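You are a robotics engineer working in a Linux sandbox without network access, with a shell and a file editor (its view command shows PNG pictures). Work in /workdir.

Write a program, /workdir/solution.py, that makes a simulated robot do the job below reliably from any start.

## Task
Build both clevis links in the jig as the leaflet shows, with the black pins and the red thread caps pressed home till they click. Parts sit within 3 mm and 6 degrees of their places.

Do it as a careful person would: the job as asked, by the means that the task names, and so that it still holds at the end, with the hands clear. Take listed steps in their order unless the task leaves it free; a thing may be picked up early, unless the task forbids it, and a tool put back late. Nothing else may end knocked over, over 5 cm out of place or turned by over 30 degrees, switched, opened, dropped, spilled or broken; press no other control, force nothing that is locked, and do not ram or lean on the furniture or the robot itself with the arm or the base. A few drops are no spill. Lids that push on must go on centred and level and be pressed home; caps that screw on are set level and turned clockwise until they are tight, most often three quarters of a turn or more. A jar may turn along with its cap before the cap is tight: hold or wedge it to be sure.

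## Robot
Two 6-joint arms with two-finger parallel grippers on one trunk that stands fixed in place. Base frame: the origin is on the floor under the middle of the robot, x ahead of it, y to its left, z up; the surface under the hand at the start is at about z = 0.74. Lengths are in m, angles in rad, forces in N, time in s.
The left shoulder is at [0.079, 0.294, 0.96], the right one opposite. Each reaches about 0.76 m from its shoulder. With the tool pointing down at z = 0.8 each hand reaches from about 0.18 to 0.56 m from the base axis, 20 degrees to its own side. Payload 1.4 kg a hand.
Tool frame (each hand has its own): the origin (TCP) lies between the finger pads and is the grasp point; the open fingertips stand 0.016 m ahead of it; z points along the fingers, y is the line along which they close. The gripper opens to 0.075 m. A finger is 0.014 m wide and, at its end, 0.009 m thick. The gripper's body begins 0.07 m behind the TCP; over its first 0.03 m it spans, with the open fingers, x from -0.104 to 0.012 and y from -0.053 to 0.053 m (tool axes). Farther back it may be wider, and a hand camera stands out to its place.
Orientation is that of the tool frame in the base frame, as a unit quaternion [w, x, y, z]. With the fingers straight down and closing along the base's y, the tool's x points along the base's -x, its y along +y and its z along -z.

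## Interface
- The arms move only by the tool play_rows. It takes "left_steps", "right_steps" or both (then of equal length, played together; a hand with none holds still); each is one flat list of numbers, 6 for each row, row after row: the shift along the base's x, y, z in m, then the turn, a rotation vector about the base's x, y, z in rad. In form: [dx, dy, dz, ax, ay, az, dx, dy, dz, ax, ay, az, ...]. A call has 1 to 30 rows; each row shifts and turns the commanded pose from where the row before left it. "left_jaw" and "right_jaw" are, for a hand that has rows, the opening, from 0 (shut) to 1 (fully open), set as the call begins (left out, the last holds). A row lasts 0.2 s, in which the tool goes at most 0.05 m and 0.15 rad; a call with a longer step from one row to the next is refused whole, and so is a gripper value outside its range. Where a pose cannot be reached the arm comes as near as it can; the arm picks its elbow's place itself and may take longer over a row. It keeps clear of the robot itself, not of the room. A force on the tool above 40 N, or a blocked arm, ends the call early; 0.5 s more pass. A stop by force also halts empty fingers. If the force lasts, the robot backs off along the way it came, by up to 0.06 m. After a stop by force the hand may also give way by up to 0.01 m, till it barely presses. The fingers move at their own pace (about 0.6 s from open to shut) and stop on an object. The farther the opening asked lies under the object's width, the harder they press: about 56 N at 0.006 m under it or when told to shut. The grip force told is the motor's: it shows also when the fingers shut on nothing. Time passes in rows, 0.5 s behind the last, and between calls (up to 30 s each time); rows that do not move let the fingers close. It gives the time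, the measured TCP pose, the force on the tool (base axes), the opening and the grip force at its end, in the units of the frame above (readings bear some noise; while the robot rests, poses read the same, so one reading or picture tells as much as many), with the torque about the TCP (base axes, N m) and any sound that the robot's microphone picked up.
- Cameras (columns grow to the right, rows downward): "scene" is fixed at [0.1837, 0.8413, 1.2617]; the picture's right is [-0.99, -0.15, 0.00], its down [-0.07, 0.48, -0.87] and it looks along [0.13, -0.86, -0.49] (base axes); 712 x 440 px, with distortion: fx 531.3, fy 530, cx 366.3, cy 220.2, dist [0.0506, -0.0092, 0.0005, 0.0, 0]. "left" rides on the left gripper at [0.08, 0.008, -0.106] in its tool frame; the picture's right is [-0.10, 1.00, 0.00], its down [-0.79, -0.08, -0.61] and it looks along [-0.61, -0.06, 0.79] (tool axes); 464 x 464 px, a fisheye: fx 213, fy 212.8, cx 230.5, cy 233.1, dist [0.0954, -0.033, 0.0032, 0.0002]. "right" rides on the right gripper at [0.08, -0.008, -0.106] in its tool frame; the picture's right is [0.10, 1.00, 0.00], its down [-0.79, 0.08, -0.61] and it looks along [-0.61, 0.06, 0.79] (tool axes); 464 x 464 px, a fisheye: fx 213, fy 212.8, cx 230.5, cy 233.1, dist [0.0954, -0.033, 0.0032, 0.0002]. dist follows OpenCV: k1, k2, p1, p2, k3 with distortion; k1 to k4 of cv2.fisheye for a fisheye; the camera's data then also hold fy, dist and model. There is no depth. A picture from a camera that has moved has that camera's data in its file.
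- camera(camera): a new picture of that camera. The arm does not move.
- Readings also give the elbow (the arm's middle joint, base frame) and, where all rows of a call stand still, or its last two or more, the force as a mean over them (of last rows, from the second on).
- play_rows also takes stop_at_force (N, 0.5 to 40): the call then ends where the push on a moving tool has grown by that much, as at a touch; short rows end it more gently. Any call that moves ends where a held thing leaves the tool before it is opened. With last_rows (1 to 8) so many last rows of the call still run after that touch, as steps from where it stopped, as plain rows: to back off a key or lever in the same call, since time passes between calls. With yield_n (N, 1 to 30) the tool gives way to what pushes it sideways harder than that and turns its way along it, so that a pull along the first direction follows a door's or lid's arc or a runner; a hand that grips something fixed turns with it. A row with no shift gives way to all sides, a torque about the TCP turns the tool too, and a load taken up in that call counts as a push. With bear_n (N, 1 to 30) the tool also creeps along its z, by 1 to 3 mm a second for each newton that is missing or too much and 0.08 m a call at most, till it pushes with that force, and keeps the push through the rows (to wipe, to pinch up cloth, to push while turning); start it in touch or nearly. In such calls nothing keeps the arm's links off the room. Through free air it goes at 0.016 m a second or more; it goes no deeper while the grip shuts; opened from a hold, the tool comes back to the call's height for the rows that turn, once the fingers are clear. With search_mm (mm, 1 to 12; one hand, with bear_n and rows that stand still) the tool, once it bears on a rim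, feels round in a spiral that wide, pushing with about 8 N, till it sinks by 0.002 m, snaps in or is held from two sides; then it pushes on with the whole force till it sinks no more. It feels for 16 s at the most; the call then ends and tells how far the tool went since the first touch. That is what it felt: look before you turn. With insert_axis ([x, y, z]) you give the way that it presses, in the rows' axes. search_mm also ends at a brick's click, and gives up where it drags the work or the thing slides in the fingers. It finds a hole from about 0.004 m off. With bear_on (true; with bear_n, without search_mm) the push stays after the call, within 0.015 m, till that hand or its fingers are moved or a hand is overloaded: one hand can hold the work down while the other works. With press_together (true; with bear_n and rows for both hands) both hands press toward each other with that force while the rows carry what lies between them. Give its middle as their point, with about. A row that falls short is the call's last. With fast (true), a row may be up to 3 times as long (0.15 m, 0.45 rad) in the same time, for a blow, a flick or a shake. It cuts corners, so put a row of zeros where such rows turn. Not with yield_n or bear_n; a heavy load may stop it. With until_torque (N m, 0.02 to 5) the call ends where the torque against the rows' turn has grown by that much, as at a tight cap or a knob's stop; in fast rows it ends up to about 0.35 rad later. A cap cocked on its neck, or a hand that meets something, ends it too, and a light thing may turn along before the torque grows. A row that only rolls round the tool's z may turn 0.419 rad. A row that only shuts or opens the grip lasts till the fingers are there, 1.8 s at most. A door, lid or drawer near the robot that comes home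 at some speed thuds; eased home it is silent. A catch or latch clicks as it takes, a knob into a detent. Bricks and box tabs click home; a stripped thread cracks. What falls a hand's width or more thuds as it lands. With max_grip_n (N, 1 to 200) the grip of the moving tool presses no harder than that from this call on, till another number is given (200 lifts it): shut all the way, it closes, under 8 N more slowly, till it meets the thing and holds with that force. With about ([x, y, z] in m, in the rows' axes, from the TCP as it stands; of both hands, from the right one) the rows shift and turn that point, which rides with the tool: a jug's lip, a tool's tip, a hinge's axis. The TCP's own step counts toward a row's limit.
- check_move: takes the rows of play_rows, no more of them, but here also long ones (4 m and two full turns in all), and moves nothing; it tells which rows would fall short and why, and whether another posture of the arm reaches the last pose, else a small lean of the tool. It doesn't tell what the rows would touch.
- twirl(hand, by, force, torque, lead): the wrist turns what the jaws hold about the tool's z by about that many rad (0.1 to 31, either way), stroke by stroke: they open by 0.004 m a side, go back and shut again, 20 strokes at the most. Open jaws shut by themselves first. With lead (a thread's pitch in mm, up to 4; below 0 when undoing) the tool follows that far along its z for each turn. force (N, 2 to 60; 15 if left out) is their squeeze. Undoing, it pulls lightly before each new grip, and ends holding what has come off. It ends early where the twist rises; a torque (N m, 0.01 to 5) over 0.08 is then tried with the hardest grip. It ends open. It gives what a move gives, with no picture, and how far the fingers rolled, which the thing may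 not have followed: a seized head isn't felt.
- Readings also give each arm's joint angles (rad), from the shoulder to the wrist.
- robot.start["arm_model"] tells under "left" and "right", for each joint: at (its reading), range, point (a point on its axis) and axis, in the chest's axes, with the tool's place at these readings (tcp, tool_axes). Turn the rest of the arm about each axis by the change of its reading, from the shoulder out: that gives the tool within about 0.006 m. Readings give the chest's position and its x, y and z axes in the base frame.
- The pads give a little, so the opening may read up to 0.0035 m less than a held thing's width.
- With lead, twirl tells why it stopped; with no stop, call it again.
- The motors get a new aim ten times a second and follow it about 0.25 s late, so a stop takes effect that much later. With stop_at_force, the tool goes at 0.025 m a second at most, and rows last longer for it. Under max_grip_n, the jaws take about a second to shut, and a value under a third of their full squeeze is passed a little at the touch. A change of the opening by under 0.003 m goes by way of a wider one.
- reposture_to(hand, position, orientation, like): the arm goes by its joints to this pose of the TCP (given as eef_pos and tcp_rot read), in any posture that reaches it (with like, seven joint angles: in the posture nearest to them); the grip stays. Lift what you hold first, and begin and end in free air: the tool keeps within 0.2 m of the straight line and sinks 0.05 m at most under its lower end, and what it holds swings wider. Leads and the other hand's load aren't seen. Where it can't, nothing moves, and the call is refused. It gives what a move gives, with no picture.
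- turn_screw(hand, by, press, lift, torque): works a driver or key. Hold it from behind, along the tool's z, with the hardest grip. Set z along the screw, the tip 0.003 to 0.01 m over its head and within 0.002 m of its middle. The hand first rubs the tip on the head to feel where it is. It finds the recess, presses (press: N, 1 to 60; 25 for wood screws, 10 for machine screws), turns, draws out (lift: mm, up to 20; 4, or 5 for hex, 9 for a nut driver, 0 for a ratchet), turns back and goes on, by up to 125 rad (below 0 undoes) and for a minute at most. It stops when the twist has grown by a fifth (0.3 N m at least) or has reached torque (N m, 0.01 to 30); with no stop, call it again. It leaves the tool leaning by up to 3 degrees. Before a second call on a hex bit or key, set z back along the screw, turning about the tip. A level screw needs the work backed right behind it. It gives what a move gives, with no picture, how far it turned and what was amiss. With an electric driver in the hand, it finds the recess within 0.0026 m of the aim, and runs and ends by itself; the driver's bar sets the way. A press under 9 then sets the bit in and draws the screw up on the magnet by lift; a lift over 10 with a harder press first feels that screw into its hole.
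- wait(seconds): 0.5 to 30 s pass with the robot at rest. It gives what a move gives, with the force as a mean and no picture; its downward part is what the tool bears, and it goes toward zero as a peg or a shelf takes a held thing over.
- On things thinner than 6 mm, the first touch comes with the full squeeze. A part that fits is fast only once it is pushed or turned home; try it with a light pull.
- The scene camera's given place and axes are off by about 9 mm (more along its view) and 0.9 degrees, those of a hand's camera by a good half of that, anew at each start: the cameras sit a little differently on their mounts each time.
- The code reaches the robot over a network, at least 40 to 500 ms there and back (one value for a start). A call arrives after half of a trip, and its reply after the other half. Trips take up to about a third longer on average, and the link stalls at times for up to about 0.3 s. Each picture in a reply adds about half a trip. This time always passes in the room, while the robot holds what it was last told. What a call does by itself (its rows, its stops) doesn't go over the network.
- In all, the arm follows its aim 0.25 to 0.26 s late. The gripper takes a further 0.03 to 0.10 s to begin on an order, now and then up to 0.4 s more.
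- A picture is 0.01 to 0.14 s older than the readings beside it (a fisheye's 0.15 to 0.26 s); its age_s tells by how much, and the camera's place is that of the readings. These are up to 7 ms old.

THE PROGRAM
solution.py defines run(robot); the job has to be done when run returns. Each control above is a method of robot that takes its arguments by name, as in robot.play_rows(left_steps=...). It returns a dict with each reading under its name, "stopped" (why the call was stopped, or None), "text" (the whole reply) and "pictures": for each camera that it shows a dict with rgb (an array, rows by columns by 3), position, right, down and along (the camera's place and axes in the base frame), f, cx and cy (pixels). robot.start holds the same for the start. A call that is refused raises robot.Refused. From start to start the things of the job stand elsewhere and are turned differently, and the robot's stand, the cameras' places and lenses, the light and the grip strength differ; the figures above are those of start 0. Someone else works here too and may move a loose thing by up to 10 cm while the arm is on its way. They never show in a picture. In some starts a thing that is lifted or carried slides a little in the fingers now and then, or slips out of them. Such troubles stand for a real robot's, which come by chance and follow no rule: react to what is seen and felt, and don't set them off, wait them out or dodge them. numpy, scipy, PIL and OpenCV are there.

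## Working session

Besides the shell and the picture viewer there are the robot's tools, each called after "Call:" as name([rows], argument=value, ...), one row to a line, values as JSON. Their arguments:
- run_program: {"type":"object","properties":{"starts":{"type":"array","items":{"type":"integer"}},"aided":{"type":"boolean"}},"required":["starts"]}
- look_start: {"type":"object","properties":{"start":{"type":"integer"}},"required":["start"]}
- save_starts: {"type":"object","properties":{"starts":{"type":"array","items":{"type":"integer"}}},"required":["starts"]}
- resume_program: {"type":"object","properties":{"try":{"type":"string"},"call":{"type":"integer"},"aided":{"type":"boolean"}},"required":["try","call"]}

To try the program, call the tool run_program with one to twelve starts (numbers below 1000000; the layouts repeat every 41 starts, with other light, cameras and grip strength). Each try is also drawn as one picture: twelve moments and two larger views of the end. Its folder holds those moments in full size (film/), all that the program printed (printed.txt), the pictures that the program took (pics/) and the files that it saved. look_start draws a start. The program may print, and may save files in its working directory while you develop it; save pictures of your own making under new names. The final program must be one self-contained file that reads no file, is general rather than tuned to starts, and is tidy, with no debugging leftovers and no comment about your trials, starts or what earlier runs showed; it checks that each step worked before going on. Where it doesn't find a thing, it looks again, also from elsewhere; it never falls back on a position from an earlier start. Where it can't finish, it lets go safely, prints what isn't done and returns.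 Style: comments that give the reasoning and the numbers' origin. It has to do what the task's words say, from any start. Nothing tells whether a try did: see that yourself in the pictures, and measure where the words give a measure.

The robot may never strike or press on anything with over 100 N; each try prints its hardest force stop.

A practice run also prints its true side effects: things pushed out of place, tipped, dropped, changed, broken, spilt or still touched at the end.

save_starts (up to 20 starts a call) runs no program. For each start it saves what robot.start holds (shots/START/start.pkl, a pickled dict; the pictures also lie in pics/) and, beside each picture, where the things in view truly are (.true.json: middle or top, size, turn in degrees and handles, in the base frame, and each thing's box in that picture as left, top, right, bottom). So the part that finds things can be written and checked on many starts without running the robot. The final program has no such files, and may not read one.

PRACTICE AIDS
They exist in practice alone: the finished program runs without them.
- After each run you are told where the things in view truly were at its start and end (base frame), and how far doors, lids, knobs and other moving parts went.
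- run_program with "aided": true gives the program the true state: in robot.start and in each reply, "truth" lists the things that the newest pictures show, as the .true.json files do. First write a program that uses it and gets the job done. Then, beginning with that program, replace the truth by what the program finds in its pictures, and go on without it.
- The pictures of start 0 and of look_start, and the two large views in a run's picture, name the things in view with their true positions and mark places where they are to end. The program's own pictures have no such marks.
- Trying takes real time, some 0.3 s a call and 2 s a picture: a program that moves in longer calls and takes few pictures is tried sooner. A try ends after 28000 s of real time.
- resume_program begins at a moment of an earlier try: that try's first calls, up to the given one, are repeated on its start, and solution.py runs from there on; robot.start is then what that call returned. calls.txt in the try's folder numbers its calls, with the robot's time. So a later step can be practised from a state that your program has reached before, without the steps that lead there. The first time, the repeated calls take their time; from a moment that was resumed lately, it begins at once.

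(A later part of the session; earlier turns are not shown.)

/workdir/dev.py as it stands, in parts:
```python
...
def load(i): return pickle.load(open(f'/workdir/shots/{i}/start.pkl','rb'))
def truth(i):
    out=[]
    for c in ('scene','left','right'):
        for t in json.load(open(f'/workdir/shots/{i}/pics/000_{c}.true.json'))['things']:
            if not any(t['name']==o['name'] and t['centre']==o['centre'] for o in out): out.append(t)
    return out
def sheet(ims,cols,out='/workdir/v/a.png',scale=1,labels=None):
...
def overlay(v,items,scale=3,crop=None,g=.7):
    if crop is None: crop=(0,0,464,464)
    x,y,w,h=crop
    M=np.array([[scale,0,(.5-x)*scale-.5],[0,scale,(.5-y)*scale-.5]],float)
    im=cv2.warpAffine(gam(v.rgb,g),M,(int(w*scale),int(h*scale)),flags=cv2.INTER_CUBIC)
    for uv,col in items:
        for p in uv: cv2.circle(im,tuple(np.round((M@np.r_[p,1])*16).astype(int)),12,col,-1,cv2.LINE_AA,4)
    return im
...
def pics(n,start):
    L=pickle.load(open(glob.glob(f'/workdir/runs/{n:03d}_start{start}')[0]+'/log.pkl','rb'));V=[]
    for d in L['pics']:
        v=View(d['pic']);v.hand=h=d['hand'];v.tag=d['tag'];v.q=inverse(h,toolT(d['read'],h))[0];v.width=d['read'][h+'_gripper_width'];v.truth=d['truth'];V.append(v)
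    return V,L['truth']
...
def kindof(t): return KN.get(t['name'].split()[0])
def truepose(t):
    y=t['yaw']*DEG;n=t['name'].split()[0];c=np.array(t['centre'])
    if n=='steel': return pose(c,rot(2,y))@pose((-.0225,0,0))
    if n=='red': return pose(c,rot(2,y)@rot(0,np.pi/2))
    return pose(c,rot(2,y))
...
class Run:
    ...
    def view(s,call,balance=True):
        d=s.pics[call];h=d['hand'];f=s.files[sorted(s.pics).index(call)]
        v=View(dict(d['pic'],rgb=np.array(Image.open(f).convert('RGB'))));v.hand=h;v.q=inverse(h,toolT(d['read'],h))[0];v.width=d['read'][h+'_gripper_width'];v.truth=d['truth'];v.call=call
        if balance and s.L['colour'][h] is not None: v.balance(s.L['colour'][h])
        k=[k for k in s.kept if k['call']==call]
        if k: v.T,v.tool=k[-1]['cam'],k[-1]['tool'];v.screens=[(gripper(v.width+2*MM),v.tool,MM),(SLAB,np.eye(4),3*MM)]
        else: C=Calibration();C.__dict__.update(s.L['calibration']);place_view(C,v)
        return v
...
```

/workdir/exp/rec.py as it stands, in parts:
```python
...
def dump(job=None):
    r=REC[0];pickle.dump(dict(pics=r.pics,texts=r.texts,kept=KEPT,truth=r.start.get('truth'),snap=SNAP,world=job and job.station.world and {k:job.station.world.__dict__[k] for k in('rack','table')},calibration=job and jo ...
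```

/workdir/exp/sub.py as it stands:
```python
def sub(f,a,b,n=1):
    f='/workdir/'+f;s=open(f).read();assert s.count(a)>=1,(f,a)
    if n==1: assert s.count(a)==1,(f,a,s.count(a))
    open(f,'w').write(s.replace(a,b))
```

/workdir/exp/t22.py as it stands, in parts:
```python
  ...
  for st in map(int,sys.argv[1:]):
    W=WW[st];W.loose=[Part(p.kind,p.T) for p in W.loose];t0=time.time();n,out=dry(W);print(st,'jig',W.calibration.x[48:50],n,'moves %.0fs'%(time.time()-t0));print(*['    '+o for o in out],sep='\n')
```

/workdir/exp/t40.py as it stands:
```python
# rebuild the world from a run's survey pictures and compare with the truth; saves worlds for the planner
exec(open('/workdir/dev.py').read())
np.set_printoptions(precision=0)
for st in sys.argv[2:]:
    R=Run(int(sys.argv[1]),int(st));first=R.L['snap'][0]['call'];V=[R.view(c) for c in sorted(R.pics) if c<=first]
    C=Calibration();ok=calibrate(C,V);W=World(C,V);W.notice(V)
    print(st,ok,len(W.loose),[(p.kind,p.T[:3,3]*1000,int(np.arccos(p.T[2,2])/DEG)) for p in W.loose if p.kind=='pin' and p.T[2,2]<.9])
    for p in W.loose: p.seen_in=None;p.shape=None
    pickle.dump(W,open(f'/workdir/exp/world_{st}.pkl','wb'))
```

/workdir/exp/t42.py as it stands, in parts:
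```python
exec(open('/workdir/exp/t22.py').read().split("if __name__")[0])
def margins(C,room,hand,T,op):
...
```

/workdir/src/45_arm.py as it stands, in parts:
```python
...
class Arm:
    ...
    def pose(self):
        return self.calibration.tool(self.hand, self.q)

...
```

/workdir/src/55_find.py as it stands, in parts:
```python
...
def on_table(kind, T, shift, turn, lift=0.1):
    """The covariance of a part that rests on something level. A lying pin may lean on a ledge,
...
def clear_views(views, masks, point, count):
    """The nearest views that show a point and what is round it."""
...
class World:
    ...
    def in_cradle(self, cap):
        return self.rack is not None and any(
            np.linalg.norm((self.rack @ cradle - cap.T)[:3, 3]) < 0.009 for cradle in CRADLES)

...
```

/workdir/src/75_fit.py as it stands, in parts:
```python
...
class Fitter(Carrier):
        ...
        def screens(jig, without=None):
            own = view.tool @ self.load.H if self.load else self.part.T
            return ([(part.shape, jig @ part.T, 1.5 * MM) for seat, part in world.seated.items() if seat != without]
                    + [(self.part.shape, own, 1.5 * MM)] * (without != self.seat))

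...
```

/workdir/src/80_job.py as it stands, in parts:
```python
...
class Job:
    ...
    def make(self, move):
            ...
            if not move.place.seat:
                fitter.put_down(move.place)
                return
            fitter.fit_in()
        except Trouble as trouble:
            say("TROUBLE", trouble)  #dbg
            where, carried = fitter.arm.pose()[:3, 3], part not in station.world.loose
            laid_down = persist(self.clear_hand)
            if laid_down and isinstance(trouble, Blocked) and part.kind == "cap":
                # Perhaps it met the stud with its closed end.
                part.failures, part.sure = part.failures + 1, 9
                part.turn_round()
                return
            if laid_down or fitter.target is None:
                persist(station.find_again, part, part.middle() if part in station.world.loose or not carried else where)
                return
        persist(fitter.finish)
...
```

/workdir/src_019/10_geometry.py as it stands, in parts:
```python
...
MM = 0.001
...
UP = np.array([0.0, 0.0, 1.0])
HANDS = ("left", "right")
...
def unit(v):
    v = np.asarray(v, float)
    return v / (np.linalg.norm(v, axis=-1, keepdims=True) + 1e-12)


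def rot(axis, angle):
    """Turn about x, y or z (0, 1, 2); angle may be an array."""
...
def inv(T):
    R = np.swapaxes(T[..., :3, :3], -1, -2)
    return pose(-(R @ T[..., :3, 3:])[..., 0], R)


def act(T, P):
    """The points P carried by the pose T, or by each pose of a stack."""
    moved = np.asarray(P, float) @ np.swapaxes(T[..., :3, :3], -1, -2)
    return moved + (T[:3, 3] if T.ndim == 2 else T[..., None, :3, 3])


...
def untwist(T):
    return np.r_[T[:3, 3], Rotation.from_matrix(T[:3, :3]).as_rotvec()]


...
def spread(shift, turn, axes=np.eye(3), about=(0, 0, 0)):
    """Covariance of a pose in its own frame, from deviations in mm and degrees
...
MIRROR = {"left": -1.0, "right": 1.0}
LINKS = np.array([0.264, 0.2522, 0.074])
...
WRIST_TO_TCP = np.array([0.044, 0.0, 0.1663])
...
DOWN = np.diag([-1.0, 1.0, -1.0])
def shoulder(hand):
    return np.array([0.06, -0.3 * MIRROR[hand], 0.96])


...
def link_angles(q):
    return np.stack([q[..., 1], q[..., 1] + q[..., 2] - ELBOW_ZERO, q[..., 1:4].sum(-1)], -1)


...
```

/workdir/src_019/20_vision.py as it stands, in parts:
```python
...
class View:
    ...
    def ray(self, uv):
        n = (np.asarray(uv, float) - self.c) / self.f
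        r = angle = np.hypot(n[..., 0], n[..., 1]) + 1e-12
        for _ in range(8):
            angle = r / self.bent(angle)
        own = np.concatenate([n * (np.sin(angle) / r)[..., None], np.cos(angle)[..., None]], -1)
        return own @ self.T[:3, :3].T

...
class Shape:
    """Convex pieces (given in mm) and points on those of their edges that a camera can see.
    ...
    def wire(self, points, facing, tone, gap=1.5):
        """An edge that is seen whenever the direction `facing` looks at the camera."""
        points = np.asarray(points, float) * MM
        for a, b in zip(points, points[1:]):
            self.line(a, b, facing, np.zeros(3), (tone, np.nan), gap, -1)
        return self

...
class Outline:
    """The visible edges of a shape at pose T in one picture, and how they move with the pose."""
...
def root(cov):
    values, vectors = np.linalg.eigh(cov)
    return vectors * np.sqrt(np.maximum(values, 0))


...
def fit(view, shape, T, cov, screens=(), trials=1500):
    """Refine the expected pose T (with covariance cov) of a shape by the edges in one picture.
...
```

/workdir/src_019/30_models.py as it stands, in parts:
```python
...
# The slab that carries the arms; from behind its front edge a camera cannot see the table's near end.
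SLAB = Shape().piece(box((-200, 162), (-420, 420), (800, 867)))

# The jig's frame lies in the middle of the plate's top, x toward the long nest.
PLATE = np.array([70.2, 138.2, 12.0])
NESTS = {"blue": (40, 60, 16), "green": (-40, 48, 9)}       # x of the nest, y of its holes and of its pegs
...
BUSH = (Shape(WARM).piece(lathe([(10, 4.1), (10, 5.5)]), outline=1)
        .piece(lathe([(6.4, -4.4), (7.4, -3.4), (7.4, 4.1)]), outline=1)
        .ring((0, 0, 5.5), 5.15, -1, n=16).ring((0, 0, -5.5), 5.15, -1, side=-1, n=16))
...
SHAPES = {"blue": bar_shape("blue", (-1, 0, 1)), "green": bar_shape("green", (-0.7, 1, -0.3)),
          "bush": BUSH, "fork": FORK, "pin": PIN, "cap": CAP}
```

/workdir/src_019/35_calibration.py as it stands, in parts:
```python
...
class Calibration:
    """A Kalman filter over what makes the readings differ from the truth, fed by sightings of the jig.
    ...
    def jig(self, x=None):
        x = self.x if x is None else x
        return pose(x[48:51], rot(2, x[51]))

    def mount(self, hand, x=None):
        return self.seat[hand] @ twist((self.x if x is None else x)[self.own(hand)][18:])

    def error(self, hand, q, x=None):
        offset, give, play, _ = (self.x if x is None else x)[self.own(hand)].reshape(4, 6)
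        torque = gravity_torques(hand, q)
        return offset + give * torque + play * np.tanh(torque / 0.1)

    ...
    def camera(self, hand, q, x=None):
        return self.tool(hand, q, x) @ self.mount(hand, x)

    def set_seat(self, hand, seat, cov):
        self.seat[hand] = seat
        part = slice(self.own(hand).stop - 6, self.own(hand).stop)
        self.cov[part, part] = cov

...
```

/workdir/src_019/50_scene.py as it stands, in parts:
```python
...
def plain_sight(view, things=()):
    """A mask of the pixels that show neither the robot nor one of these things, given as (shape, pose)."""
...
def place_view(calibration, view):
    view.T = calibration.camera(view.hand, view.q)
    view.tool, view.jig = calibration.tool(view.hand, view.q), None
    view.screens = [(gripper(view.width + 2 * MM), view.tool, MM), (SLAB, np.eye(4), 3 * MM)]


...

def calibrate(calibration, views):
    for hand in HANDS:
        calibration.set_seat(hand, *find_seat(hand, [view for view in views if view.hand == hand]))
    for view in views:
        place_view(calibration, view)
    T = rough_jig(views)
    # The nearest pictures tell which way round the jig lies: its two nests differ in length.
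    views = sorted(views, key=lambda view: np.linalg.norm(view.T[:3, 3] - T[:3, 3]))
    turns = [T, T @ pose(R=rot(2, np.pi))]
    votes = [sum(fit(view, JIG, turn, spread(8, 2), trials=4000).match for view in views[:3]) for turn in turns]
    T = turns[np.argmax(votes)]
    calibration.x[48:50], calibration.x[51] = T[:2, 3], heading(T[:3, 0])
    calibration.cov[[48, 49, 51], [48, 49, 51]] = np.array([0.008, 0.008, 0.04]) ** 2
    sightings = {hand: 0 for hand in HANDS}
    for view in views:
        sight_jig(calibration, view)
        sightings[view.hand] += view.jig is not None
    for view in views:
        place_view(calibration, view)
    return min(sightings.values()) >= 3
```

```bash
cd /workdir && export OMP_NUM_THREADS=1 && python3 - <<'E'
exec(open('/workdir/exp/sub.py').read())
sub('src/80_job.py','''isinstance(trouble, Blocked) and part.kind == "cap":''','''isinstance(trouble, Blocked) and part.kind == "cap" and not station.world.in_cradle(part):''')
sub('exp/t22.py',"W=WW[st];","W=pickle.load(open(f'/workdir/exp/world_{st}.pkl','rb')) if os.path.exists(f'/workdir/exp/world_{st}.pkl') else WW[st];")
E
ls exp/world_*; python3 -c "
exec(open('/workdir/dev.py').read())
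print(list(pickle.load(open('/workdir/exp/worlds.pkl','rb'))))"; (python3 exp/t40.py 19 11 14 && python3 exp/t22.py 11 14 ) > /tmp/a.txt 2>&1 & (python3 exp/t22.py 0 25 27 38 > /tmp/b.txt 2>&1); wait; cat /tmp/a.txt /tmp/b.txt | cut -c1-150
```

```text
exp/world_12.pkl
exp/world_16.pkl
exp/world_20.pkl
exp/world_27.pkl
exp/world_4.pkl
exp/world_8.pkl
[3, 4, 7, 8, 11, 12, 14, 16, 19, 20, 27, 28]
11 True 17 []
14 True 18 []
load 3.3167848587036133 {'blue': 546, 'green': 540, 'bush': 48, 'fork': 866, 'pin': 67, 'cap': 414}
11 jig [0.23 0.05] 18 moves 38s
    greeng+0 l 8.4 w18 0.48,0.10 -98/-1/0>30/0/0 via 0.44,0.09,0.744
    greeng+0 l 6.6 w25 0.44,0.09 -5/-13/45>-124/-13/45
    bushg+1 l 5.2 w20 0.17,-0.12 10/0/-20>51/0/-20
    capg+1 l 3.8 w16 0.37,-0.13 14/-10/0>-89/-20/0
14 jig [0.24 0.05] 17 moves 21s
    greeng+0 l 4.4 w25 0.46,0.06 45/0/45>-125/0/45
    fork FAIL [[0.18, 0.31, 0.75]] [('fork', 'green', -1)]
load 2.3729898929595947 {'blue': 546, 'green': 540, 'bush': 48, 'fork': 866, 'pin': 67, 'cap': 414}
Traceback (most recent call last):
  File "/workdir/exp/t22.py", line 23, in <module>
    W=pickle.load(open(f'/workdir/exp/world_{st}.pkl','rb')) if os.path.exists(f'/workdir/exp/world_{st}.pkl') else WW[st];W.loose=[Part(p.kind,p.T) f
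                                                                                                                    ~~^^^^
KeyError: 0
```

```bash
cd /workdir && cat src/35_calibration.py; cat exp/t43.py | cut -c1-250
```

```text
# ---------------------------------------------------------------- where the hands truly are

def gravity_torques(hand, q):
    """What the arm's own weight (links of about 1.3, 1.0, 0.45, 0.4 and 0.7 kg) puts on each joint."""
    upper, fore, short = np.moveaxis(np.sin(link_angles(q)) * LINKS, -1, 0)
    mass = (forward(hand, q) @ (-0.04, 0, -0.1, 1))[..., :3] - shoulder(hand)
    out, aside, _ = np.moveaxis((rot(2, -MIRROR[hand] * q[..., 0]) @ mass[..., None])[..., 0], -1, 0)
    pitch = 0.4 * short + 0.7 * (out - 0.02 - upper - fore)
    elbow = pitch + 2.05 * fore
    return 9.81 * np.stack([0 * out, elbow + 3.2 * upper, elbow, pitch, 0.7 * MIRROR[hand] * aside, 0 * out], -1)


class Calibration:
    """A Kalman filter over what makes the readings differ from the truth, fed by sightings of the jig.

    For each arm it holds six joint offsets, the joints' give under the arm's weight, their play,
    and the camera's seat on the hand; then the jig's x, y, z and turn."""

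    GIVE = np.array([0, 0.0006, 0.0015, 0.003, 0.003, 0])       # rad per N m
    PLAY = np.array([0, 0, 0, 0.003, 0.003, 0])                 # rad, to the side that the weight pulls

    def __init__(self):
        self.forget()

    def forget(self):
        arm = np.r_[np.full(6, 0.025), self.GIVE * 0.6, self.PLAY * 0.4, np.full(6, 0.01)]
        self.x = np.tile(np.r_[np.zeros(6), self.GIVE, self.PLAY, np.zeros(6)], 3)[:52]
        self.x[48:] = 0.33, 0, TABLE + PLATE[2] * MM, 0
        self.cov = np.diag(np.r_[arm, arm, 0.05, 0.05, 0.001, 0.2] ** 2)
        self.seat = {hand: camera_mount(hand) for hand in HANDS}

    @staticmethod
    def own(hand):
        return slice(0, 24) if hand == "left" else slice(24, 48)

    def jig(self, x=None):
        x = self.x if x is None else x
        return pose(x[48:51], rot(2, x[51]))

    def mount(self, hand, x=None):
        return self.seat[hand] @ twist((self.x if x is None else x)[self.own(hand)][18:])

    def error(self, hand, q, x=None):
        offset, give, play, _ = (self.x if x is None else x)[self.own(hand)].reshape(4, 6)
        torque = gravity_torques(hand, q)
        return offset + give * torque + play * np.tanh(torque / 0.1)

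    def tool(self, hand, q, x=None):
        return forward(hand, q + self.error(hand, q, x))

    def joints(self, hand, T):
        """The joint readings at which the tool truly is at T, and the room that the joints have left."""
        true, room = inverse(hand, T)
        q = true - self.error(hand, true - self.error(hand, true))
        straight = np.minimum(q[..., 2], true[..., 2]) - ELBOW_ZERO - LEAST_BEND
        within = np.minimum(q - JOINT_LOW, JOINT_HIGH - q).min(-1)
        return q, np.where(room < -LEAST_BEND, room, np.minimum(within, straight))

    def camera(self, hand, q, x=None):
        return self.tool(hand, q, x) @ self.mount(hand, x)

    def set_seat(self, hand, seat, cov):
        self.seat[hand] = seat
        part = slice(self.own(hand).stop - 6, self.own(hand).stop)
        self.cov[part, part] = cov

    def expect(self, hand, q):
        """The jig's pose in the camera's frame, how it changes with the state, and its scatter."""
        def seen(x):
            return inv(self.camera(hand, q, x)) @ self.jig(x)

        T = seen(self.x)
        J = np.zeros((6, 52))
        for i in np.r_[self.own(hand), 48:52]:
            if self.cov[i, i] > 0:
                J[:, i] = untwist(inv(T) @ seen(self.x + 1e-5 * np.eye(52)[i])) * 1e5
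        # What no parameter explains is about 0.7 mm and 0.15 degrees at the fingers.
        return T, J, spread(0.7, 0.15, about=inv(self.mount(hand) @ T)[:3, 3])

    def update(self, hand, q, seen, cov):
        before = self.x
        for _ in range(2):
            T, J, scatter = self.expect(hand, q)
            gain = self.cov @ J.T @ np.linalg.inv(J @ self.cov @ J.T + cov + scatter)
            self.x = before + gain @ (untwist(inv(T) @ seen) + J @ (self.x - before))
        self.cov = self.cov - gain @ J @ self.cov
# pick feasibility of all listed parts on all layouts (nominal arms, neighbours as obstacles)
exec(open('/workdir/exp/t42.py').read().split("if __name__=='__main__':\n  WW")[0])
C=Calibration()
def part_of(t):
    k=kindof(t);T=truepose(t)
    if k=='pin' and t['tilt']>20: return None
    if k=='cap': T=pose(t['centre'],rot(2,t['yaw']*DEG)@rot(0,np.pi/2))
    return Part(k,T)
for st in map(int,sys.argv[1:]):
    P=[p for p in map(part_of,[t for t in truth(st) if kindof(t)]) if p];out=[]
    for p in P:
        if p.kind=='cap' or .27<p.T[0,3]<.58: continue
        room=Room([(o.shape,o.T) for o in P if o is not p and ORDER.index(o.kind)>=ORDER.index(p.kind)],np.zeros(MAP_SIZE,np.float32));g=GRIPS[p.kind]
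        c=np.array([grip_costs(C,room,h,p.kind,[levelled(p.kind,p.T)],g,True) for h in HANDS]);tot=c[:,0]+g.cost;h,j=np.unravel_index(tot.argmin(),tot.shape)
        if tot.min()>2.2: out.append('%s(%.3f,%.2f) %.1f %s w%.0f'%(p.kind,*p.T[:2,3],tot.min(),ypr(levelled(p.kind,p.T)@TURNS[p.kind][int(c[h,1,j])]@g.G[j]),g.width[j]*1e3))
    if out: print(st,' | '.join(out))
```

```bash
cd /workdir && export OMP_NUM_THREADS=1 && cat > exp/t49.py <<'E'
# slab edge in the survey pictures versus the error of the calibrated frame
exec(open('/workdir/dev.py').read())
np.set_printoptions(precision=1)
RIM=Shape().wire([(0,400,0),(0,-400,0)],(0,0,1),int(sys.argv[2]),gap=3)
ims=[]
for st in sys.argv[3:]:
    R=Run(int(sys.argv[1]),int(st));first=R.L['snap'][0]['call'];V=[R.view(c) for c in sorted(R.pics) if c<=first]
    C=Calibration();ok=calibrate(C,V)
    last=[t for c in sorted(R.pics)[-60:] for t in R.pics[c]['truth'] or [] if kindof(t)=='blue'][-1]['centre']
    out=[]
    for v in V:
        v.screens=v.screens[:1]
        f=fit(v,RIM,pose((.162,0,.867)),spread((8,0,.5),(0,0,.7),about=(0,v.T[1,3],0)))
        if f.length>60:
            e=act(f.T,(0,v.T[1,3],0));ray=unit((e-v.T[:3,3])*(1,0,1))
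            out.append('%s%.1f(m%.2f l%d a%d)'%(v.hand[0],(e[0]-.162)*1e3,f.match,f.length,np.degrees(np.arctan2(ray[0],-ray[2]))))
            if st==sys.argv[3]: ims.append(overlay(v,[(Outline(v,RIM,f.T).uv,(255,0,255))],.7))
    print(st,'frame err',(C.x[48:50]-np.subtract(last[:2],(.04,0)))*1e3,' '.join(out))
sheet(ims,4)
E
python3 exp/t49.py 19 -1 11 3 7 12 14 16 19 20
```

```text
11 frame err [-13.8   1.3] l24.9(m0.43 l312 a-14) l-4.2(m1.00 l195 a-53) l0.5(m1.00 l135 a-61) l-8.1(m0.87 l375 a-31) r-2.8(m0.90 l312 a-27) r6.1(m1.00 l164 a-56) r7.9(m1.00 l104 a-64) r-3.8(m1.00 l214 a-36)
3 frame err [-2.1 -3. ] r0.4(m0.89 l317 a-23) r8.7(m1.00 l189 a-53) r12.2(m1.00 l131 a-62) r3.1(m0.98 l335 a-31) l4.0(m0.42 l332 a-21) l12.3(m1.00 l188 a-53) l14.6(m1.00 l134 a-62) l5.1(m0.76 l355 a-30)
7 frame err [10.  -5.6] r9.2(m0.81 l315 a-21) r19.1(m1.00 l185 a-51) r24.1(m1.00 l136 a-60) r14.5(m1.00 l279 a-29) l17.2(m0.43 l305 a-20) l26.7(m1.00 l173 a-50) l27.5(m1.00 l120 a-58) l17.6(m0.85 l317 a-28)
12 frame err [ 2.3 -4.7] l11.1(m0.35 l318 a-22) l19.9(m1.00 l169 a-52) l20.0(m1.00 l119 a-60) l11.0(m0.75 l284 a-30) r4.8(m0.94 l308 a-25) r13.0(m1.00 l167 a-54) r16.8(m1.00 l113 a-63) r8.4(m1.00 l195 a-34)
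14 frame err [-7.6 -0. ] l30.8(m0.44 l324 a-14) l4.5(m1.00 l180 a-53) l9.3(m1.00 l125 a-62) l-1.2(m0.84 l364 a-31) r-2.6(m0.74 l320 a-23) r6.2(m1.00 l198 a-52) r11.4(m1.00 l147 a-60) r-0.1(m0.93 l349 a-30)
16 frame err [ 7.7 -2.7] r8.4(m0.74 l302 a-23) r17.3(m1.00 l178 a-52) r21.8(m1.00 l123 a-61) r13.4(m1.00 l205 a-31) l15.2(m0.39 l314 a-21) l25.3(m1.00 l146 a-53) l28.8(m1.00 l108 a-61) l16.2(m0.63 l253 a-29)
19 frame err [-6.5 -4.7] r-9.6(m0.93 l315 a-22) r-0.0(m1.00 l196 a-53) r7.8(m1.00 l137 a-62) r-2.6(m0.94 l373 a-30) l4.8(m0.61 l315 a-20) l12.6(m1.00 l190 a-51) l13.3(m1.00 l136 a-60) l3.0(m0.87 l355 a-28)
20 frame err [-5.3 -3.5] l2.6(m0.51 l321 a-23) l11.8(m1.00 l173 a-54) l11.7(m1.00 l120 a-63) l2.3(m0.77 l285 a-31) r-4.4(m0.89 l301 a-25) r3.3(m1.00 l177 a-55) r7.1(m1.00 l106 a-63) r-0.3(m0.92 l288 a-33)
```

```bash
cd /workdir && export OMP_NUM_THREADS=1 && cat > exp/t50.py <<'E'
# true place of the slab's edge: calibrate with the jig pinned at its true place, then triangulate
exec(open('/workdir/dev.py').read())
np.set_printoptions(precision=1)
RIM=Shape().wire([(0,400,0),(0,-400,0)],(0,0,1),-1,gap=3)
D={};A=[];B=[];tag=[]
for n,st in [(19,s) for s in (11,3,7,12,14,16,19,20)]:
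    R=Run(n,st);first=R.L['snap'][0]['call'];V=[R.view(c) for c in sorted(R.pics) if c<=first]
    C=Calibration();ok=calibrate(C,V)
    last=[t for c in sorted(R.pics)[-60:] for t in R.pics[c]['truth'] or [] if kindof(t)=='blue'][-1]['centre']
    true=np.r_[np.round((last[0]-.045)/.05)*.05+.005,last[1],0]
    J=np.eye(52)[[48,49,51]];K=C.cov@J.T@np.linalg.inv(J@C.cov@J.T+np.diag([3e-4,3e-4,1e-3])**2);y0=np.degrees(C.x[51]);C.x=C.x+K@(true-J@C.x)
    out=[]
    for v in V:
        place_view(C,v);v.screens=v.screens[:1]
        f=fit(v,RIM,pose((.164,0,.858)),spread((4,0,.5),(0,0,.7),about=(0,v.T[1,3],0)))
        if f.length>60 and f.match>.7:
            o=Outline(v,RIM,f.T);P=act(f.T,o.P[[len(o.P)//5,-len(o.P)//5]])
            for p in P:
                d=unit((p-v.T[:3,3])[::2]);A.append([d[1],-d[0]]);B.append(A[-1]@p[::2]);tag.append((st,v.hand[0],np.degrees(np.arctan2(d[0],-d[1])),p[1]))
    print(st,true*1000,'yaw before %.2f'%y0)
A=np.array(A);B=np.array(B);x=np.linalg.lstsq(A,B,rcond=None)[0];r=(A@x-B)*1e3;print(x*1000,r.std())
for st in (11,3,7,12,14,16,19,20): print(st,' '.join('%s%d:%.1f'%(t[1],t[2],e) for t,e in zip(tag,r) if t[0]==st))
E
python3 exp/t50.py
```

```text
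11 [255.  50.   0.] yaw before 0.59
3 [405.  50.   0.] yaw before -0.33
7 [355.   0.   0.] yaw before -0.68
12 [305. -50.   0.] yaw before -0.55
14 [255.  50.   0.] yaw before 0.18
16 [355.   0.   0.] yaw before -0.60
19 [405.   0.   0.] yaw before -1.27
20 [405.  50.   0.] yaw before -0.68
[171.2 858.5] 1.300184285783327
11 l-52:-2.2 l-52:-1.3 l-61:0.3 l-61:-0.5 l-31:0.3 l-31:0.3 r-27:-1.1 r-27:-0.7 r-56:-0.8 r-55:-0.0 r-64:0.8 r-64:1.8 r-36:0.9 r-36:1.2
3 r-23:-1.1 r-23:-1.1 r-53:-0.3 r-53:-1.0 r-62:-0.7 r-62:-0.5 r-31:-0.0 r-31:0.2 l-53:-0.5 l-53:-0.3 l-62:-0.0 l-62:-0.7 l-30:0.8 l-30:0.7
7 r-21:0.8 r-21:0.4 r-52:-0.8 r-51:0.8 r-60:-0.9 r-60:0.3 r-29:1.8 r-29:1.7 l-50:2.1 l-50:-0.2 l-58:1.2 l-59:-0.2 l-28:2.0 l-28:2.1
12 l-52:1.1 l-52:0.1 l-60:0.2 l-61:-1.1 l-30:1.7 l-30:1.7 r-25:0.5 r-25:0.6 r-54:0.2 r-54:0.0 r-63:-1.9 r-63:-0.6 r-34:0.8 r-34:1.1
14 l-53:-0.9 l-53:0.3 l-62:1.1 l-62:0.8 l-31:0.8 l-31:0.5 r-23:-2.6 r-23:-2.1 r-52:-0.9 r-52:-0.6 r-60:1.2 r-60:2.0 r-30:1.2 r-30:1.3
16 r-23:0.2 r-23:-0.4 r-52:0.3 r-52:0.4 r-61:-1.2 r-61:-0.1 r-31:1.8 r-31:1.8 l-53:2.1 l-53:1.0 l-61:2.1 l-62:1.5
19 r-22:-3.6 r-22:-4.7 r-52:0.5 r-53:-2.1 r-62:2.4 r-62:1.1 r-30:0.6 r-30:0.0 l-51:-0.5 l-51:-2.5 l-60:0.3 l-60:-1.4 l-28:0.7 l-28:0.3
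20 l-54:-0.2 l-54:-0.3 l-63:-0.4 l-63:-1.4 l-31:-0.0 l-31:-0.3 r-25:-2.5 r-25:-2.5 r-54:-0.6 r-55:-2.3 r-63:-1.5 r-63:-1.2 r-33:-0.1 r-33:0.3
```

```bash
cd /workdir && export OMP_NUM_THREADS=1 && sed -i 's/np.round((last\[0\]-.045)\/.05)\*.05+.005/np.round((last[0]-.085)\/.05)*.05+.045/' exp/t50.py && python3 exp/t50.py | tail -9
```

```text
[163.7 859.8] 1.2549548568546143
11 l-52:-1.5 l-52:-1.1 l-61:0.0 l-61:-1.0 l-31:-0.4 l-31:-0.4 r-27:-0.6 r-27:-0.2 r-56:-0.4 r-56:0.6 r-64:0.2 r-64:1.3 r-36:0.2 r-36:0.3
3 r-23:-0.6 r-23:-0.5 r-53:-0.4 r-53:0.1 r-63:-1.5 r-62:-0.5 r-31:-0.3 r-31:-0.1 l-53:0.6 l-53:0.1 l-62:-0.0 l-62:-1.2 l-30:0.4 l-30:0.4
7 r-21:1.2 r-21:0.9 r-52:-0.8 r-51:2.0 r-60:-1.5 r-60:0.6 r-29:1.5 r-29:1.4 l-50:3.3 l-51:-0.3 l-58:1.5 l-59:-0.8 l-28:1.7 l-28:1.8
12 l-52:2.0 l-52:-0.1 l-61:0.1 l-61:-1.8 l-30:1.0 l-30:1.1 r-25:0.8 r-25:0.8 r-54:0.5 r-54:0.8 r-63:-2.3 r-63:-0.8 r-34:0.2 r-34:0.3
14 l-53:-0.1 l-53:0.7 l-62:0.9 l-62:0.4 l-31:0.0 l-31:-0.1 r-23:-2.2 r-23:-1.8 r-52:-0.5 r-52:0.1 r-61:0.7 r-60:1.6 r-30:0.4 r-30:0.4
16 r-23:0.6 r-23:0.1 r-52:0.2 r-52:1.6 r-61:-1.9 r-61:0.1 r-31:1.5 r-31:1.5 l-53:3.2 l-54:1.1 l-62:2.3 l-62:1.1
19 r-22:-3.1 r-22:-4.2 r-53:0.5 r-53:-1.2 r-62:1.6 r-62:0.9 r-30:0.3 r-30:-0.3 l-51:0.6 l-51:-2.5 l-60:0.4 l-60:-2.0 l-28:0.4 l-28:-0.0
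20 l-54:0.8 l-54:0.0 l-63:-0.4 l-63:-1.9 l-31:-0.3 l-31:-0.6 r-25:-2.0 r-25:-1.9 r-55:-0.8 r-55:-1.3 r-63:-2.4 r-63:-1.3 r-33:-0.4 r-33:-0.1
```

```bash
cd /workdir && export OMP_NUM_THREADS=1 && cat > /tmp/ed.py <<'E'
exec(open('/workdir/exp/sub.py').read())
sub('src/30_models.py','''(800, 867)))
''','''(800, 867)))
SLAB_FOOT = np.array([163.7, 0, 859.8])         # on the lower edge of its front
SLAB_RIM = Shape().wire([SLAB_FOOT + (0, 400, 0), SLAB_FOOT - (0, 400, 0)], UP, -1, gap=3)
''')
sub('src/35_calibration.py','''        self.cov = self.cov - gain @ J @ self.cov
''','''        self.cov = self.cov - gain @ J @ self.cov

    def graze(self, hand, q, ray):
        """Learn from a line of sight (camera's axes) that grazes the slab's edge, which it does to 1.5 mm."""
        def miss(x):
            T = self.camera(hand, q, x)
            return np.cross(unit(T[:3, :3] @ ray * (1, 0, 1)), SLAB_FOOT * MM - T[:3, 3])[1]

        J = np.array([miss(x) - miss(self.x) for x in self.x + 1e-5 * np.eye(52)]) * 1e5
        variance = J @ self.cov @ J + (1.5 * MM) ** 2
        if miss(self.x) ** 2 < 9 * variance:
            gain = self.cov @ J / variance
            self.x, self.cov = self.x - gain * miss(self.x), self.cov - np.outer(gain, J @ self.cov)
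''')
sub('src/50_scene.py','''def calibrate(calibration, views):''','''def sight_slab(calibration, views):
    """The jig alone leaves it open by a centimetre where it stands from the robot; the slab's edge settles that."""
    sightings = []
    for view in views:
        place_view(calibration, view)
        view.screens = view.screens[:1]
        found = fit(view, SLAB_RIM, np.eye(4), spread((8, 0, 0.5), (0, 0, 0.8), about=view.T[:3, 3]))
        if found.match > 0.7 and found.length > 100:
            points = act(inv(view.T) @ found.T, Outline(view, SLAB_RIM, found.T).P)
            sightings += [(found.match, view, points[i * len(points) // 5]) for i in (1, 4)]
    for _, view, ray in sorted(sightings, key=lambda entry: -entry[0]):
        calibration.graze(view.hand, view.q, ray)


def calibrate(calibration, views):''')
sub('src/50_scene.py','''        sightings[view.hand] += view.jig is not None
''','''        sightings[view.hand] += view.jig is not None
    sight_slab(calibration, views)
''')
E
python3 /tmp/ed.py; cat > exp/t51.py <<'E'
# frame error and the survey's errors of the loose parts, without and with the slab sightings
exec(open('/workdir/dev.py').read())
np.set_printoptions(precision=1)
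real=sight_slab
for a in sys.argv[1:]:
  n,st=map(int,a.split('/'));R=Run(n,st);first=R.L['snap'][0]['call'];V=[R.view(c) for c in sorted(R.pics) if c<=first];txt=''
  for sight_slab in (lambda *a:0,real):
    C=Calibration();ok=calibrate(C,V)
    last=[t for c in sorted(R.pics)[-90:] for t in R.pics[c]['truth'] or [] if kindof(t)=='blue'][-1]['centre']
    true=np.r_[np.round((last[0]-.085)/.05)*.05+.045,np.round(last[1]/.05)*.05]
    E=[]
    for t in truth(st):
        if kindof(t)=='bush':
            T=truepose(t);M=[plain_sight(v) for v in V]
            for v in clear_views(V,M,T[:3,3],2):
                f=fit(v,BUSH,T,on_table('bush',T,8,5))
                if f.match>.7: E.append((f.T-T)[:2,3]*1e3)
    txt+=' | jig %s yaw %.2f bush mean %s rms %.1f'%((C.x[48:50]-true)*1e3,np.degrees(C.x[51]),np.mean(E,0),np.sqrt(np.mean(np.square(E))))
  print(a,txt)
E
(python3 exp/t51.py 19/11 19/3 19/7 19/12 17/27 17/4 > /tmp/a.txt 2>&1 &  python3 exp/t51.py 19/14 19/16 19/19 19/20 17/8 17/28 > /tmp/b.txt 2>&1; wait); cat /tmp/a.txt /tmp/b.txt | tail -30
```

```text
19/11  | jig [-13.8   1.3] yaw 0.59 bush mean [-11.3   2.6] rms 8.5 | jig [-11.2   2.2] yaw 0.94 bush mean [-7.4  3.3] rms 6.5
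19/3  | jig [-2.1 -3. ] yaw -0.33 bush mean [-3.5 -3.1] rms 3.4 | jig [-1.1 -1.8] yaw -0.15 bush mean [-2.4 -1.6] rms 2.3
19/7  | jig [10.  -5.6] yaw -0.68 bush mean [ 6.2 -5.7] rms 6.5 | jig [ 7.9 -5.9] yaw -0.71 bush mean [ 4.9 -5.7] rms 6.1
19/12  | jig [ 2.3 -4.7] yaw -0.55 bush mean [ 0.  -4.5] rms 3.6 | jig [ 1.  -3.6] yaw -0.30 bush mean [-0.2 -3.5] rms 2.8
17/27  | jig [8.  2.8] yaw 0.72 bush mean [11.7  3.9] rms 8.9 | jig [4.6 2. ] yaw 0.63 bush mean [7.9 2.5] rms 6.0
17/4  | jig [-4.5  0.5] yaw 0.41 bush mean [-2.6  0.8] rms 2.0 | jig [-3.   0.3] yaw 0.36 bush mean [-1.3  1. ] rms 1.3
19/14  | jig [-7.6 -0. ] yaw 0.18 bush mean [-8.7  1.3] rms 6.4 | jig [-3.8  0.7] yaw 0.28 bush mean [-4.9  1.5] rms 4.2
19/16  | jig [ 7.7 -2.7] yaw -0.60 bush mean [ 4.7 -2.4] rms 4.1 | jig [ 6.  -3.1] yaw -0.63 bush mean [ 3.6 -3. ] rms 4.1
19/19  | jig [-6.5 -4.7] yaw -1.27 bush mean [-10.8  -3.1] rms 8.2 | jig [-5.1 -4. ] yaw -1.15 bush mean [-9.1 -2.1] rms 6.9
19/20  | jig [-5.3 -3.5] yaw -0.68 bush mean [-10.6  -3.9] rms 8.1 | jig [-2.9 -1. ] yaw -0.33 bush mean [-7.1 -1.8] rms 5.4
17/8  | jig [-1.2 -8. ] yaw -1.80 bush mean [ -8.6 -12.9] rms 11.6 | jig [-0.2 -5.2] yaw -1.25 bush mean [-5.8 -8.5] rms 7.7
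Traceback (most recent call last):
  File "/workdir/exp/t51.py", line 6, in <module>
    n,st=map(int,a.split('/'));R=Run(n,st);first=R.L['snap'][0]['call'];V=[R.view(c) for c in sorted(R.pics) if c<=first];txt=''
                                 ~~~^^^^^^
  File "<string>", line 68, in __init__
FileNotFoundError: [Errno 2] No such file or directory: '/workdir/runs/017_start28/log.pkl'
```

```bash
cd /workdir && export OMP_NUM_THREADS=1 && cat > exp/t52.py <<'E'
# collect raw sightings (jig poses, slab rays, bush rays) of the surveys
exec(open('/workdir/dev.py').read())
D={}
for a in sys.argv[2:]:
    n,st=map(int,a.split('/'));R=Run(n,st);first=R.L['snap'][0]['call'];V=[R.view(c) for c in sorted(R.pics) if c<=first]
    C=Calibration();jig=[];slab=[];u,g=C.update,C.graze;seat={}
    s0=C.set_seat
    C.set_seat=lambda h,s,c:(seat.__setitem__(h,(s,c)),s0(h,s,c));C.update=lambda *a:(jig.append(a),u(*a));C.graze=lambda *a:(slab.append(a),g(*a))
    ok=calibrate(C,V)
    last=[t for c in sorted(R.pics)[-90:] for t in R.pics[c]['truth'] or [] if kindof(t)=='blue'][-1]['centre']
    true=np.r_[np.round((last[0]-.085)/.05)*.05+.045,np.round(last[1]/.05)*.05];E=[];M=[plain_sight(v) for v in V]
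    for t in truth(st):
        if kindof(t) in('bush','fork'):
            T=truepose(t);k=kindof(t)
            for v in clear_views(V,M,T[:3,3],3):
                f=fit(v,SHAPES[k],T,on_table(k,T,9,3))
                if f.match>.7 and k=='bush': E.append((v.hand,v.q,(inv(v.T)@f.T)[:3,3],T[:3,3]))
    D[st]=dict(jig=jig,slab=slab,seat=seat,true=true,bush=E,x=C.x);print(st,len(jig),len(slab),len(E),np.sqrt(np.diag(C.cov)[48:])*1e3)
pickle.dump(D,open(sys.argv[1],'wb'))
E
(python3 exp/t52.py exp/cal_a.pkl 19/11 19/3 19/7 19/12 17/27 17/4 > /tmp/a.txt 2>&1 &  python3 exp/t52.py exp/cal_b.pkl 19/14 19/16 19/19 19/20 17/8 > /tmp/b.txt 2>&1; wait); cat /tmp/a.txt /tmp/b.txt | tail -30; python3 -c "
exec(open('/workdir/dev.py').read())
for s in (0,11,7,8): d=load(s);print([ (k,np.round(d[k],4).tolist()) for k in d if 'chest' in k])"
```

```text
11 11 14 10 [0.96 0.83 0.73 3.04]
3 14 14 9 [0.63 0.94 0.65 2.16]
7 14 14 10 [0.71 0.91 0.72 2.36]
12 12 14 10 [0.73 0.87 0.68 2.61]
27 10 12 10 [0.87 0.94 0.73 3.2 ]
4 14 14 6 [0.63 0.93 0.65 2.17]
14 12 14 11 [0.75 0.78 0.69 2.54]
16 14 12 11 [0.72 0.91 0.68 2.33]
19 14 14 11 [0.66 1.05 0.68 2.44]
20 14 14 8 [0.64 0.94 0.65 2.2 ]
8 12 14 9 [0.71 0.94 0.69 2.77]
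[('chest position', [-0.0002, -0.0, 0.9599]), ('chest axes', [[1.0, 0.0, 0.0], [0.0, 1.0, 0.0], [0.0, 0.0, 1.0]])]
[('chest position', [0.0, 0.0002, 0.9599]), ('chest axes', [[1.0, -0.0002, 0.0], [0.0002, 1.0, 0.0], [0.0, 0.0, 1.0]])]
[('chest position', [0.0001, 0.0001, 0.9599]), ('chest axes', [[1.0, -0.0002, 0.0], [0.0002, 1.0, 0.0], [0.0, 0.0, 1.0]])]
[('chest position', [-0.0001, 0.0001, 0.9602]), ('chest axes', [[1.0, 0.0, 0.0], [0.0, 1.0, 0.0], [0.0, 0.0, 1.0]])]
```

```bash
cd /workdir && export OMP_NUM_THREADS=1 && cat > exp/t53.py <<'E'
exec(open('/workdir/dev.py').read())
from scipy.optimize import least_squares
np.set_printoptions(precision=1)
D={**pickle.load(open('exp/cal_a.pkl','rb')),**pickle.load(open('exp/cal_b.pkl','rb'))}
def fwd(hand,q,e):
    # e: shoulder shift 3, shoulder tilt 2, links 3, wrist->tcp 3, gain 6, extra twist about upper arm/forearm 2
    m=MIRROR[hand];q=q+e[11:17]*(q-np.array([0,.5,1.6,.8,1.57,0]));a=link_angles(q);L=LINKS+e[5:8]
    out,turn=.02+np.sin(a)@L,m*q[0]
    R=rot(2,turn)@rot(1,a[2]-np.pi)@rot(0,m*(np.pi/2-q[4]))@DOWN@rot(2,m*q[5])
    w=np.array([out*np.cos(turn),out*np.sin(turn),np.cos(a)@L])
    return pose(shoulder(hand)+e[:3],rot(0,e[3])@rot(1,e[4]))@pose(w+R@(WRIST_TO_TCP+e[8:11]),R)
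def solve(d,sig,slab,pin=False):
    C=Calibration()
    for h,(s,c) in d['seat'].items(): C.set_seat(h,s,c)
    x0=C.x.copy();x0[48:]=d['x'][48:];x0[50]=.752;B=root(C.cov);B=B[:,np.abs(B).sum(0)>0];n=B.shape[1];on=np.flatnonzero(sig)
    def un(p):
        e={h:np.zeros(17) for h in HANDS}
        for i,h in enumerate(HANDS): e[h][on]=p[n+i*len(on):n+(i+1)*len(on)]*sig[on]
        return x0+B@p[:n],e
    def cam(h,q,x,e): return fwd(h,q+C.error(h,q,x),e[h])@C.mount(h,x)
    Wt=[np.linalg.inv(np.linalg.cholesky(cov+spread(.7,.15,about=inv(C.mount(h)@seen)[:3,3]))) for h,q,seen,cov in d['jig']]
    def res(p):
        x,e=un(p);r=[p]
        r+=[W@untwist(inv(inv(cam(h,q,x,e))@C.jig(x))@seen) for W,(h,q,seen,cov) in zip(Wt,d['jig'])]
        if slab:
            for h,q,ray in d['slab']:
                T=cam(h,q,x,e);r.append([np.cross(unit(T[:3,:3]@ray*(1,0,1)),SLAB_FOOT*MM-T[:3,3])[1]/.0015])
        if pin: r.append((x[48:50]-d['true'])/3e-4);r.append([x[51]/5e-4])
        return np.concatenate(r)
    p=np.zeros(n+2*len(on))
    for it in range(4):
        r=res(p);J=np.array([(res(p+1e-4*v)-r)*1e4 for v in np.eye(len(p))]).T;p=p-np.linalg.lstsq(J,r,rcond=None)[0]
    r=res(p);x,e=un(p);E=[]
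    for h,q,ray,P in d['bush']:
        T=cam(h,q,x,e);v=T[:3,:3]@ray;E.append((T[:3,3]+v*(P[2]-T[2,3])/v[2]-P)[:2]*1e3)
    ev=r@r+np.linalg.slogdet(J.T@J)[1]
    return (x[48:50]-d['true'])*1e3,np.degrees(x[51]),r@r,ev,np.sqrt(np.mean(np.square(E))),e,x
def S(**k):
    s=np.zeros(17)
    for n,v in k.items(): s[dict(sh=slice(0,3),tilt=slice(3,5),link=slice(5,8),tcp=slice(8,11),gain=slice(11,17))[n]]=v
    return s
if __name__=='__main__':
  for name in sys.argv[1:]:
    sig,slab,pin=eval(name);o=[solve(d,sig,slab,pin) for d in D.values()]
    print(name,'jig rms',np.sqrt(np.mean([a[0]**2 for a in o],0)),'yaw %.2f chi %.0f ev %.0f bush %.1f'%(np.sqrt(np.mean([a[1]**2 for a in o])),*np.mean([a[2:5] for a in o],0)),np.array([a[0][0] for a in o]),flush=True)
E
(python3 exp/t53.py "S(),0,0" "S(),1,0" "S(),1,1" "S(sh=.004),1,1" > /tmp/a.txt 2>&1 &  python3 exp/t53.py "S(tilt=.015),1,1" "S(link=.002),1,1" "S(gain=.005),1,1" "S(tcp=.003),1,1" > /tmp/b.txt 2>&1; wait); cat /tmp/a.txt /tmp/b.txt | tail -30
```

```text
S(),0,0 jig rms [7.4 4.2] yaw 0.86 chi 67 ev 184 bush 6.6 [-14.1  -2.   10.3   2.5   8.5  -4.5  -7.8   7.8  -6.4  -5.2  -1.3]
S(),1,0 jig rms [4.  2.6] yaw 0.53 chi 110 ev 231 bush 4.1 [-7.5 -1.1  5.9  1.1  3.5 -3.  -3.8  5.3 -3.4 -2.8  0.5]
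S(),1,1 jig rms [0.6 0.3] yaw 0.03 chi 156 ev 283 bush 2.0 [-0.9 -0.2  1.   0.1  0.5 -0.5 -0.5  0.8 -0.7 -0.6 -0.1]
S(sh=.004),1,1 jig rms [0.1 0. ] yaw 0.00 chi 73 ev 212 bush 1.1 [-0.2 -0.1  0.1 -0.   0.  -0.1 -0.1  0.  -0.1 -0.1 -0.1]
S(tilt=.015),1,1 jig rms [0.6 0.3] yaw 0.03 chi 124 ev 263 bush 1.5 [-0.9 -0.2  1.   0.2  0.5 -0.4 -0.4  0.8 -0.6 -0.4  0. ]
S(link=.002),1,1 jig rms [0.6 0.3] yaw 0.03 chi 146 ev 277 bush 2.0 [-0.9 -0.3  1.   0.1  0.5 -0.6 -0.5  0.7 -0.7 -0.6 -0.1]
S(gain=.005),1,1 jig rms [0.5 0.3] yaw 0.03 chi 130 ev 267 bush 1.7 [-0.8 -0.2  0.7  0.1  0.4 -0.4 -0.4  0.6 -0.5 -0.5 -0.1]
S(tcp=.003),1,1 jig rms [0.6 0.3] yaw 0.03 chi 146 ev 288 bush 1.9 [-0.9 -0.2  1.   0.1  0.5 -0.5 -0.5  0.8 -0.7 -0.6 -0.1]
```

```bash
cd /workdir && export OMP_NUM_THREADS=1 && (python3 exp/t53.py "S(sh=.007),1,1" "S(sh=.007),1,0" "S(sh=.007,tilt=.01),1,1" "S(sh=.007,link=.0015),1,1" "S(sh=.007,gain=.003),1,1"  > /tmp/a.txt 2>&1 &  python3 - > /tmp/b.txt 2>&1 <<'E'
exec(open('/workdir/exp/t53.py').read().split("if __name__")[0])
for st,d in D.items():
    o=solve(d,S(sh=.007),1,1);print(st,o[5]['left'][:3]*1e3,o[5]['right'][:3]*1e3,'chi %.0f'%o[2],np.degrees(o[6][:6]),np.degrees(o[6][24:30]))
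E
wait); cat /tmp/a.txt /tmp/b.txt | tail -30
```

```text
S(sh=.007),1,1 jig rms [0.1 0. ] yaw 0.00 chi 67 ev 212 bush 1.1 [-0.1 -0.   0.  -0.  -0.  -0.1 -0.1 -0.  -0.1 -0.1 -0.1]
S(sh=.007),1,0 jig rms [0.7 1.5] yaw 0.09 chi 66 ev 199 bush 1.6 [-1.4 -0.4  0.3 -0.5  0.  -1.1 -0.6  0.3 -0.7 -0.5 -0.5]
S(sh=.007,tilt=.01),1,1 jig rms [0. 0.] yaw 0.00 chi 43 ev 196 bush 0.9 [-0.1 -0.   0.  -0.   0.  -0.1 -0.  -0.  -0.1 -0.1 -0.1]
S(sh=.007,link=.0015),1,1 jig rms [0.1 0. ] yaw 0.00 chi 64 ev 211 bush 1.1 [-0.1 -0.1  0.  -0.  -0.  -0.1 -0.1 -0.  -0.1 -0.1 -0.1]
S(sh=.007,gain=.003),1,1 jig rms [0.1 0. ] yaw 0.00 chi 64 ev 214 bush 1.1 [-0.1 -0.   0.  -0.  -0.  -0.1 -0.  -0.  -0.1 -0.1 -0.1]
11 [15.9 -0.8  4.3] [8.6 2.  4. ] chi 58 [ 0.1 -0.3  0.7  2.3  0.8  1. ] [-0.2 -0.1  0.3  0.7 -0.1 -0.7]
3 [ 0.5  1.5 -0.4] [ 3.5  0.7 -0.4] chi 52 [-0.4 -0.4 -0.6  0.4 -1.5 -1.4] [ 0.5 -0.6 -0.2  0.6  1.1 -0. ]
7 [-14.4   5.6  -1.4] [-6.4 -0.8 -2. ] chi 75 [ 0.4 -1.1 -0.4 -3.4 -0.2  4.7] [ 0.2 -1.3 -0.1 -1.7  0.6  1.3]
12 [-6.   2.6  0.1] [-0.5  2.3  1.7] chi 64 [-0.2 -0.9 -0.1 -1.9 -1.7 -0.4] [ 0.5 -0.7  0.2 -0.9  1.8 -0.6]
27 [-5.6  0.1  2.5] [-12.5  -1.4  -5.6] chi 53 [ 0.1 -0.9  0.  -1.8  0.7  1. ] [ 0.3 -1.5 -0.6 -2.8 -1.  -2.1]
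4 [ 6.1  2.5 -0.7] [ 1.2  0.8 -1. ] chi 95 [-0.1 -0.9  0.2  0.8 -0.7  0.9] [-0.4 -1.1  0.1 -0.3 -1.5 -2.5]
14 [8.2 2.1 3.3] [ 6.4 -1.8  2. ] chi 49 [-0.3 -0.4  0.2  1.1 -1.5 -0.5] [ 0.3 -0.7  0.5  0.4  0.6  2. ]
16 [-11.5   2.8  -0.3] [-4.7 -2.7  1.5] chi 65 [ 0.  -0.7 -0.7 -2.4 -1.  -0.5] [ 0.2 -1.   0.2 -1.9  0.2  3.8]
19 [-0.7 -1.3 -1.1] [12.7 -3.5  0.1] chi 72 [ 0.5 -0.6 -0.9  0.3  1.1 -1.6] [ 0.2 -0.7  0.2  2.4 -0.1  1.4]
20 [ 1.8  0.1 -1.2] [ 8.8 -0.6  0.2] chi 84 [ 0.3 -0.7 -0.3  0.4  0.1 -3.1] [ 0.5 -0.8  0.3  1.1  1.4  2.6]
8 [-5.4  0.   0.6] [13.1  2.5  1.5] chi 69 [ 0.2 -0.7 -0.6 -1.1  0.7  0.6] [ 0.1 -0.6  0.6  1.5 -0.5 -4.4]
```

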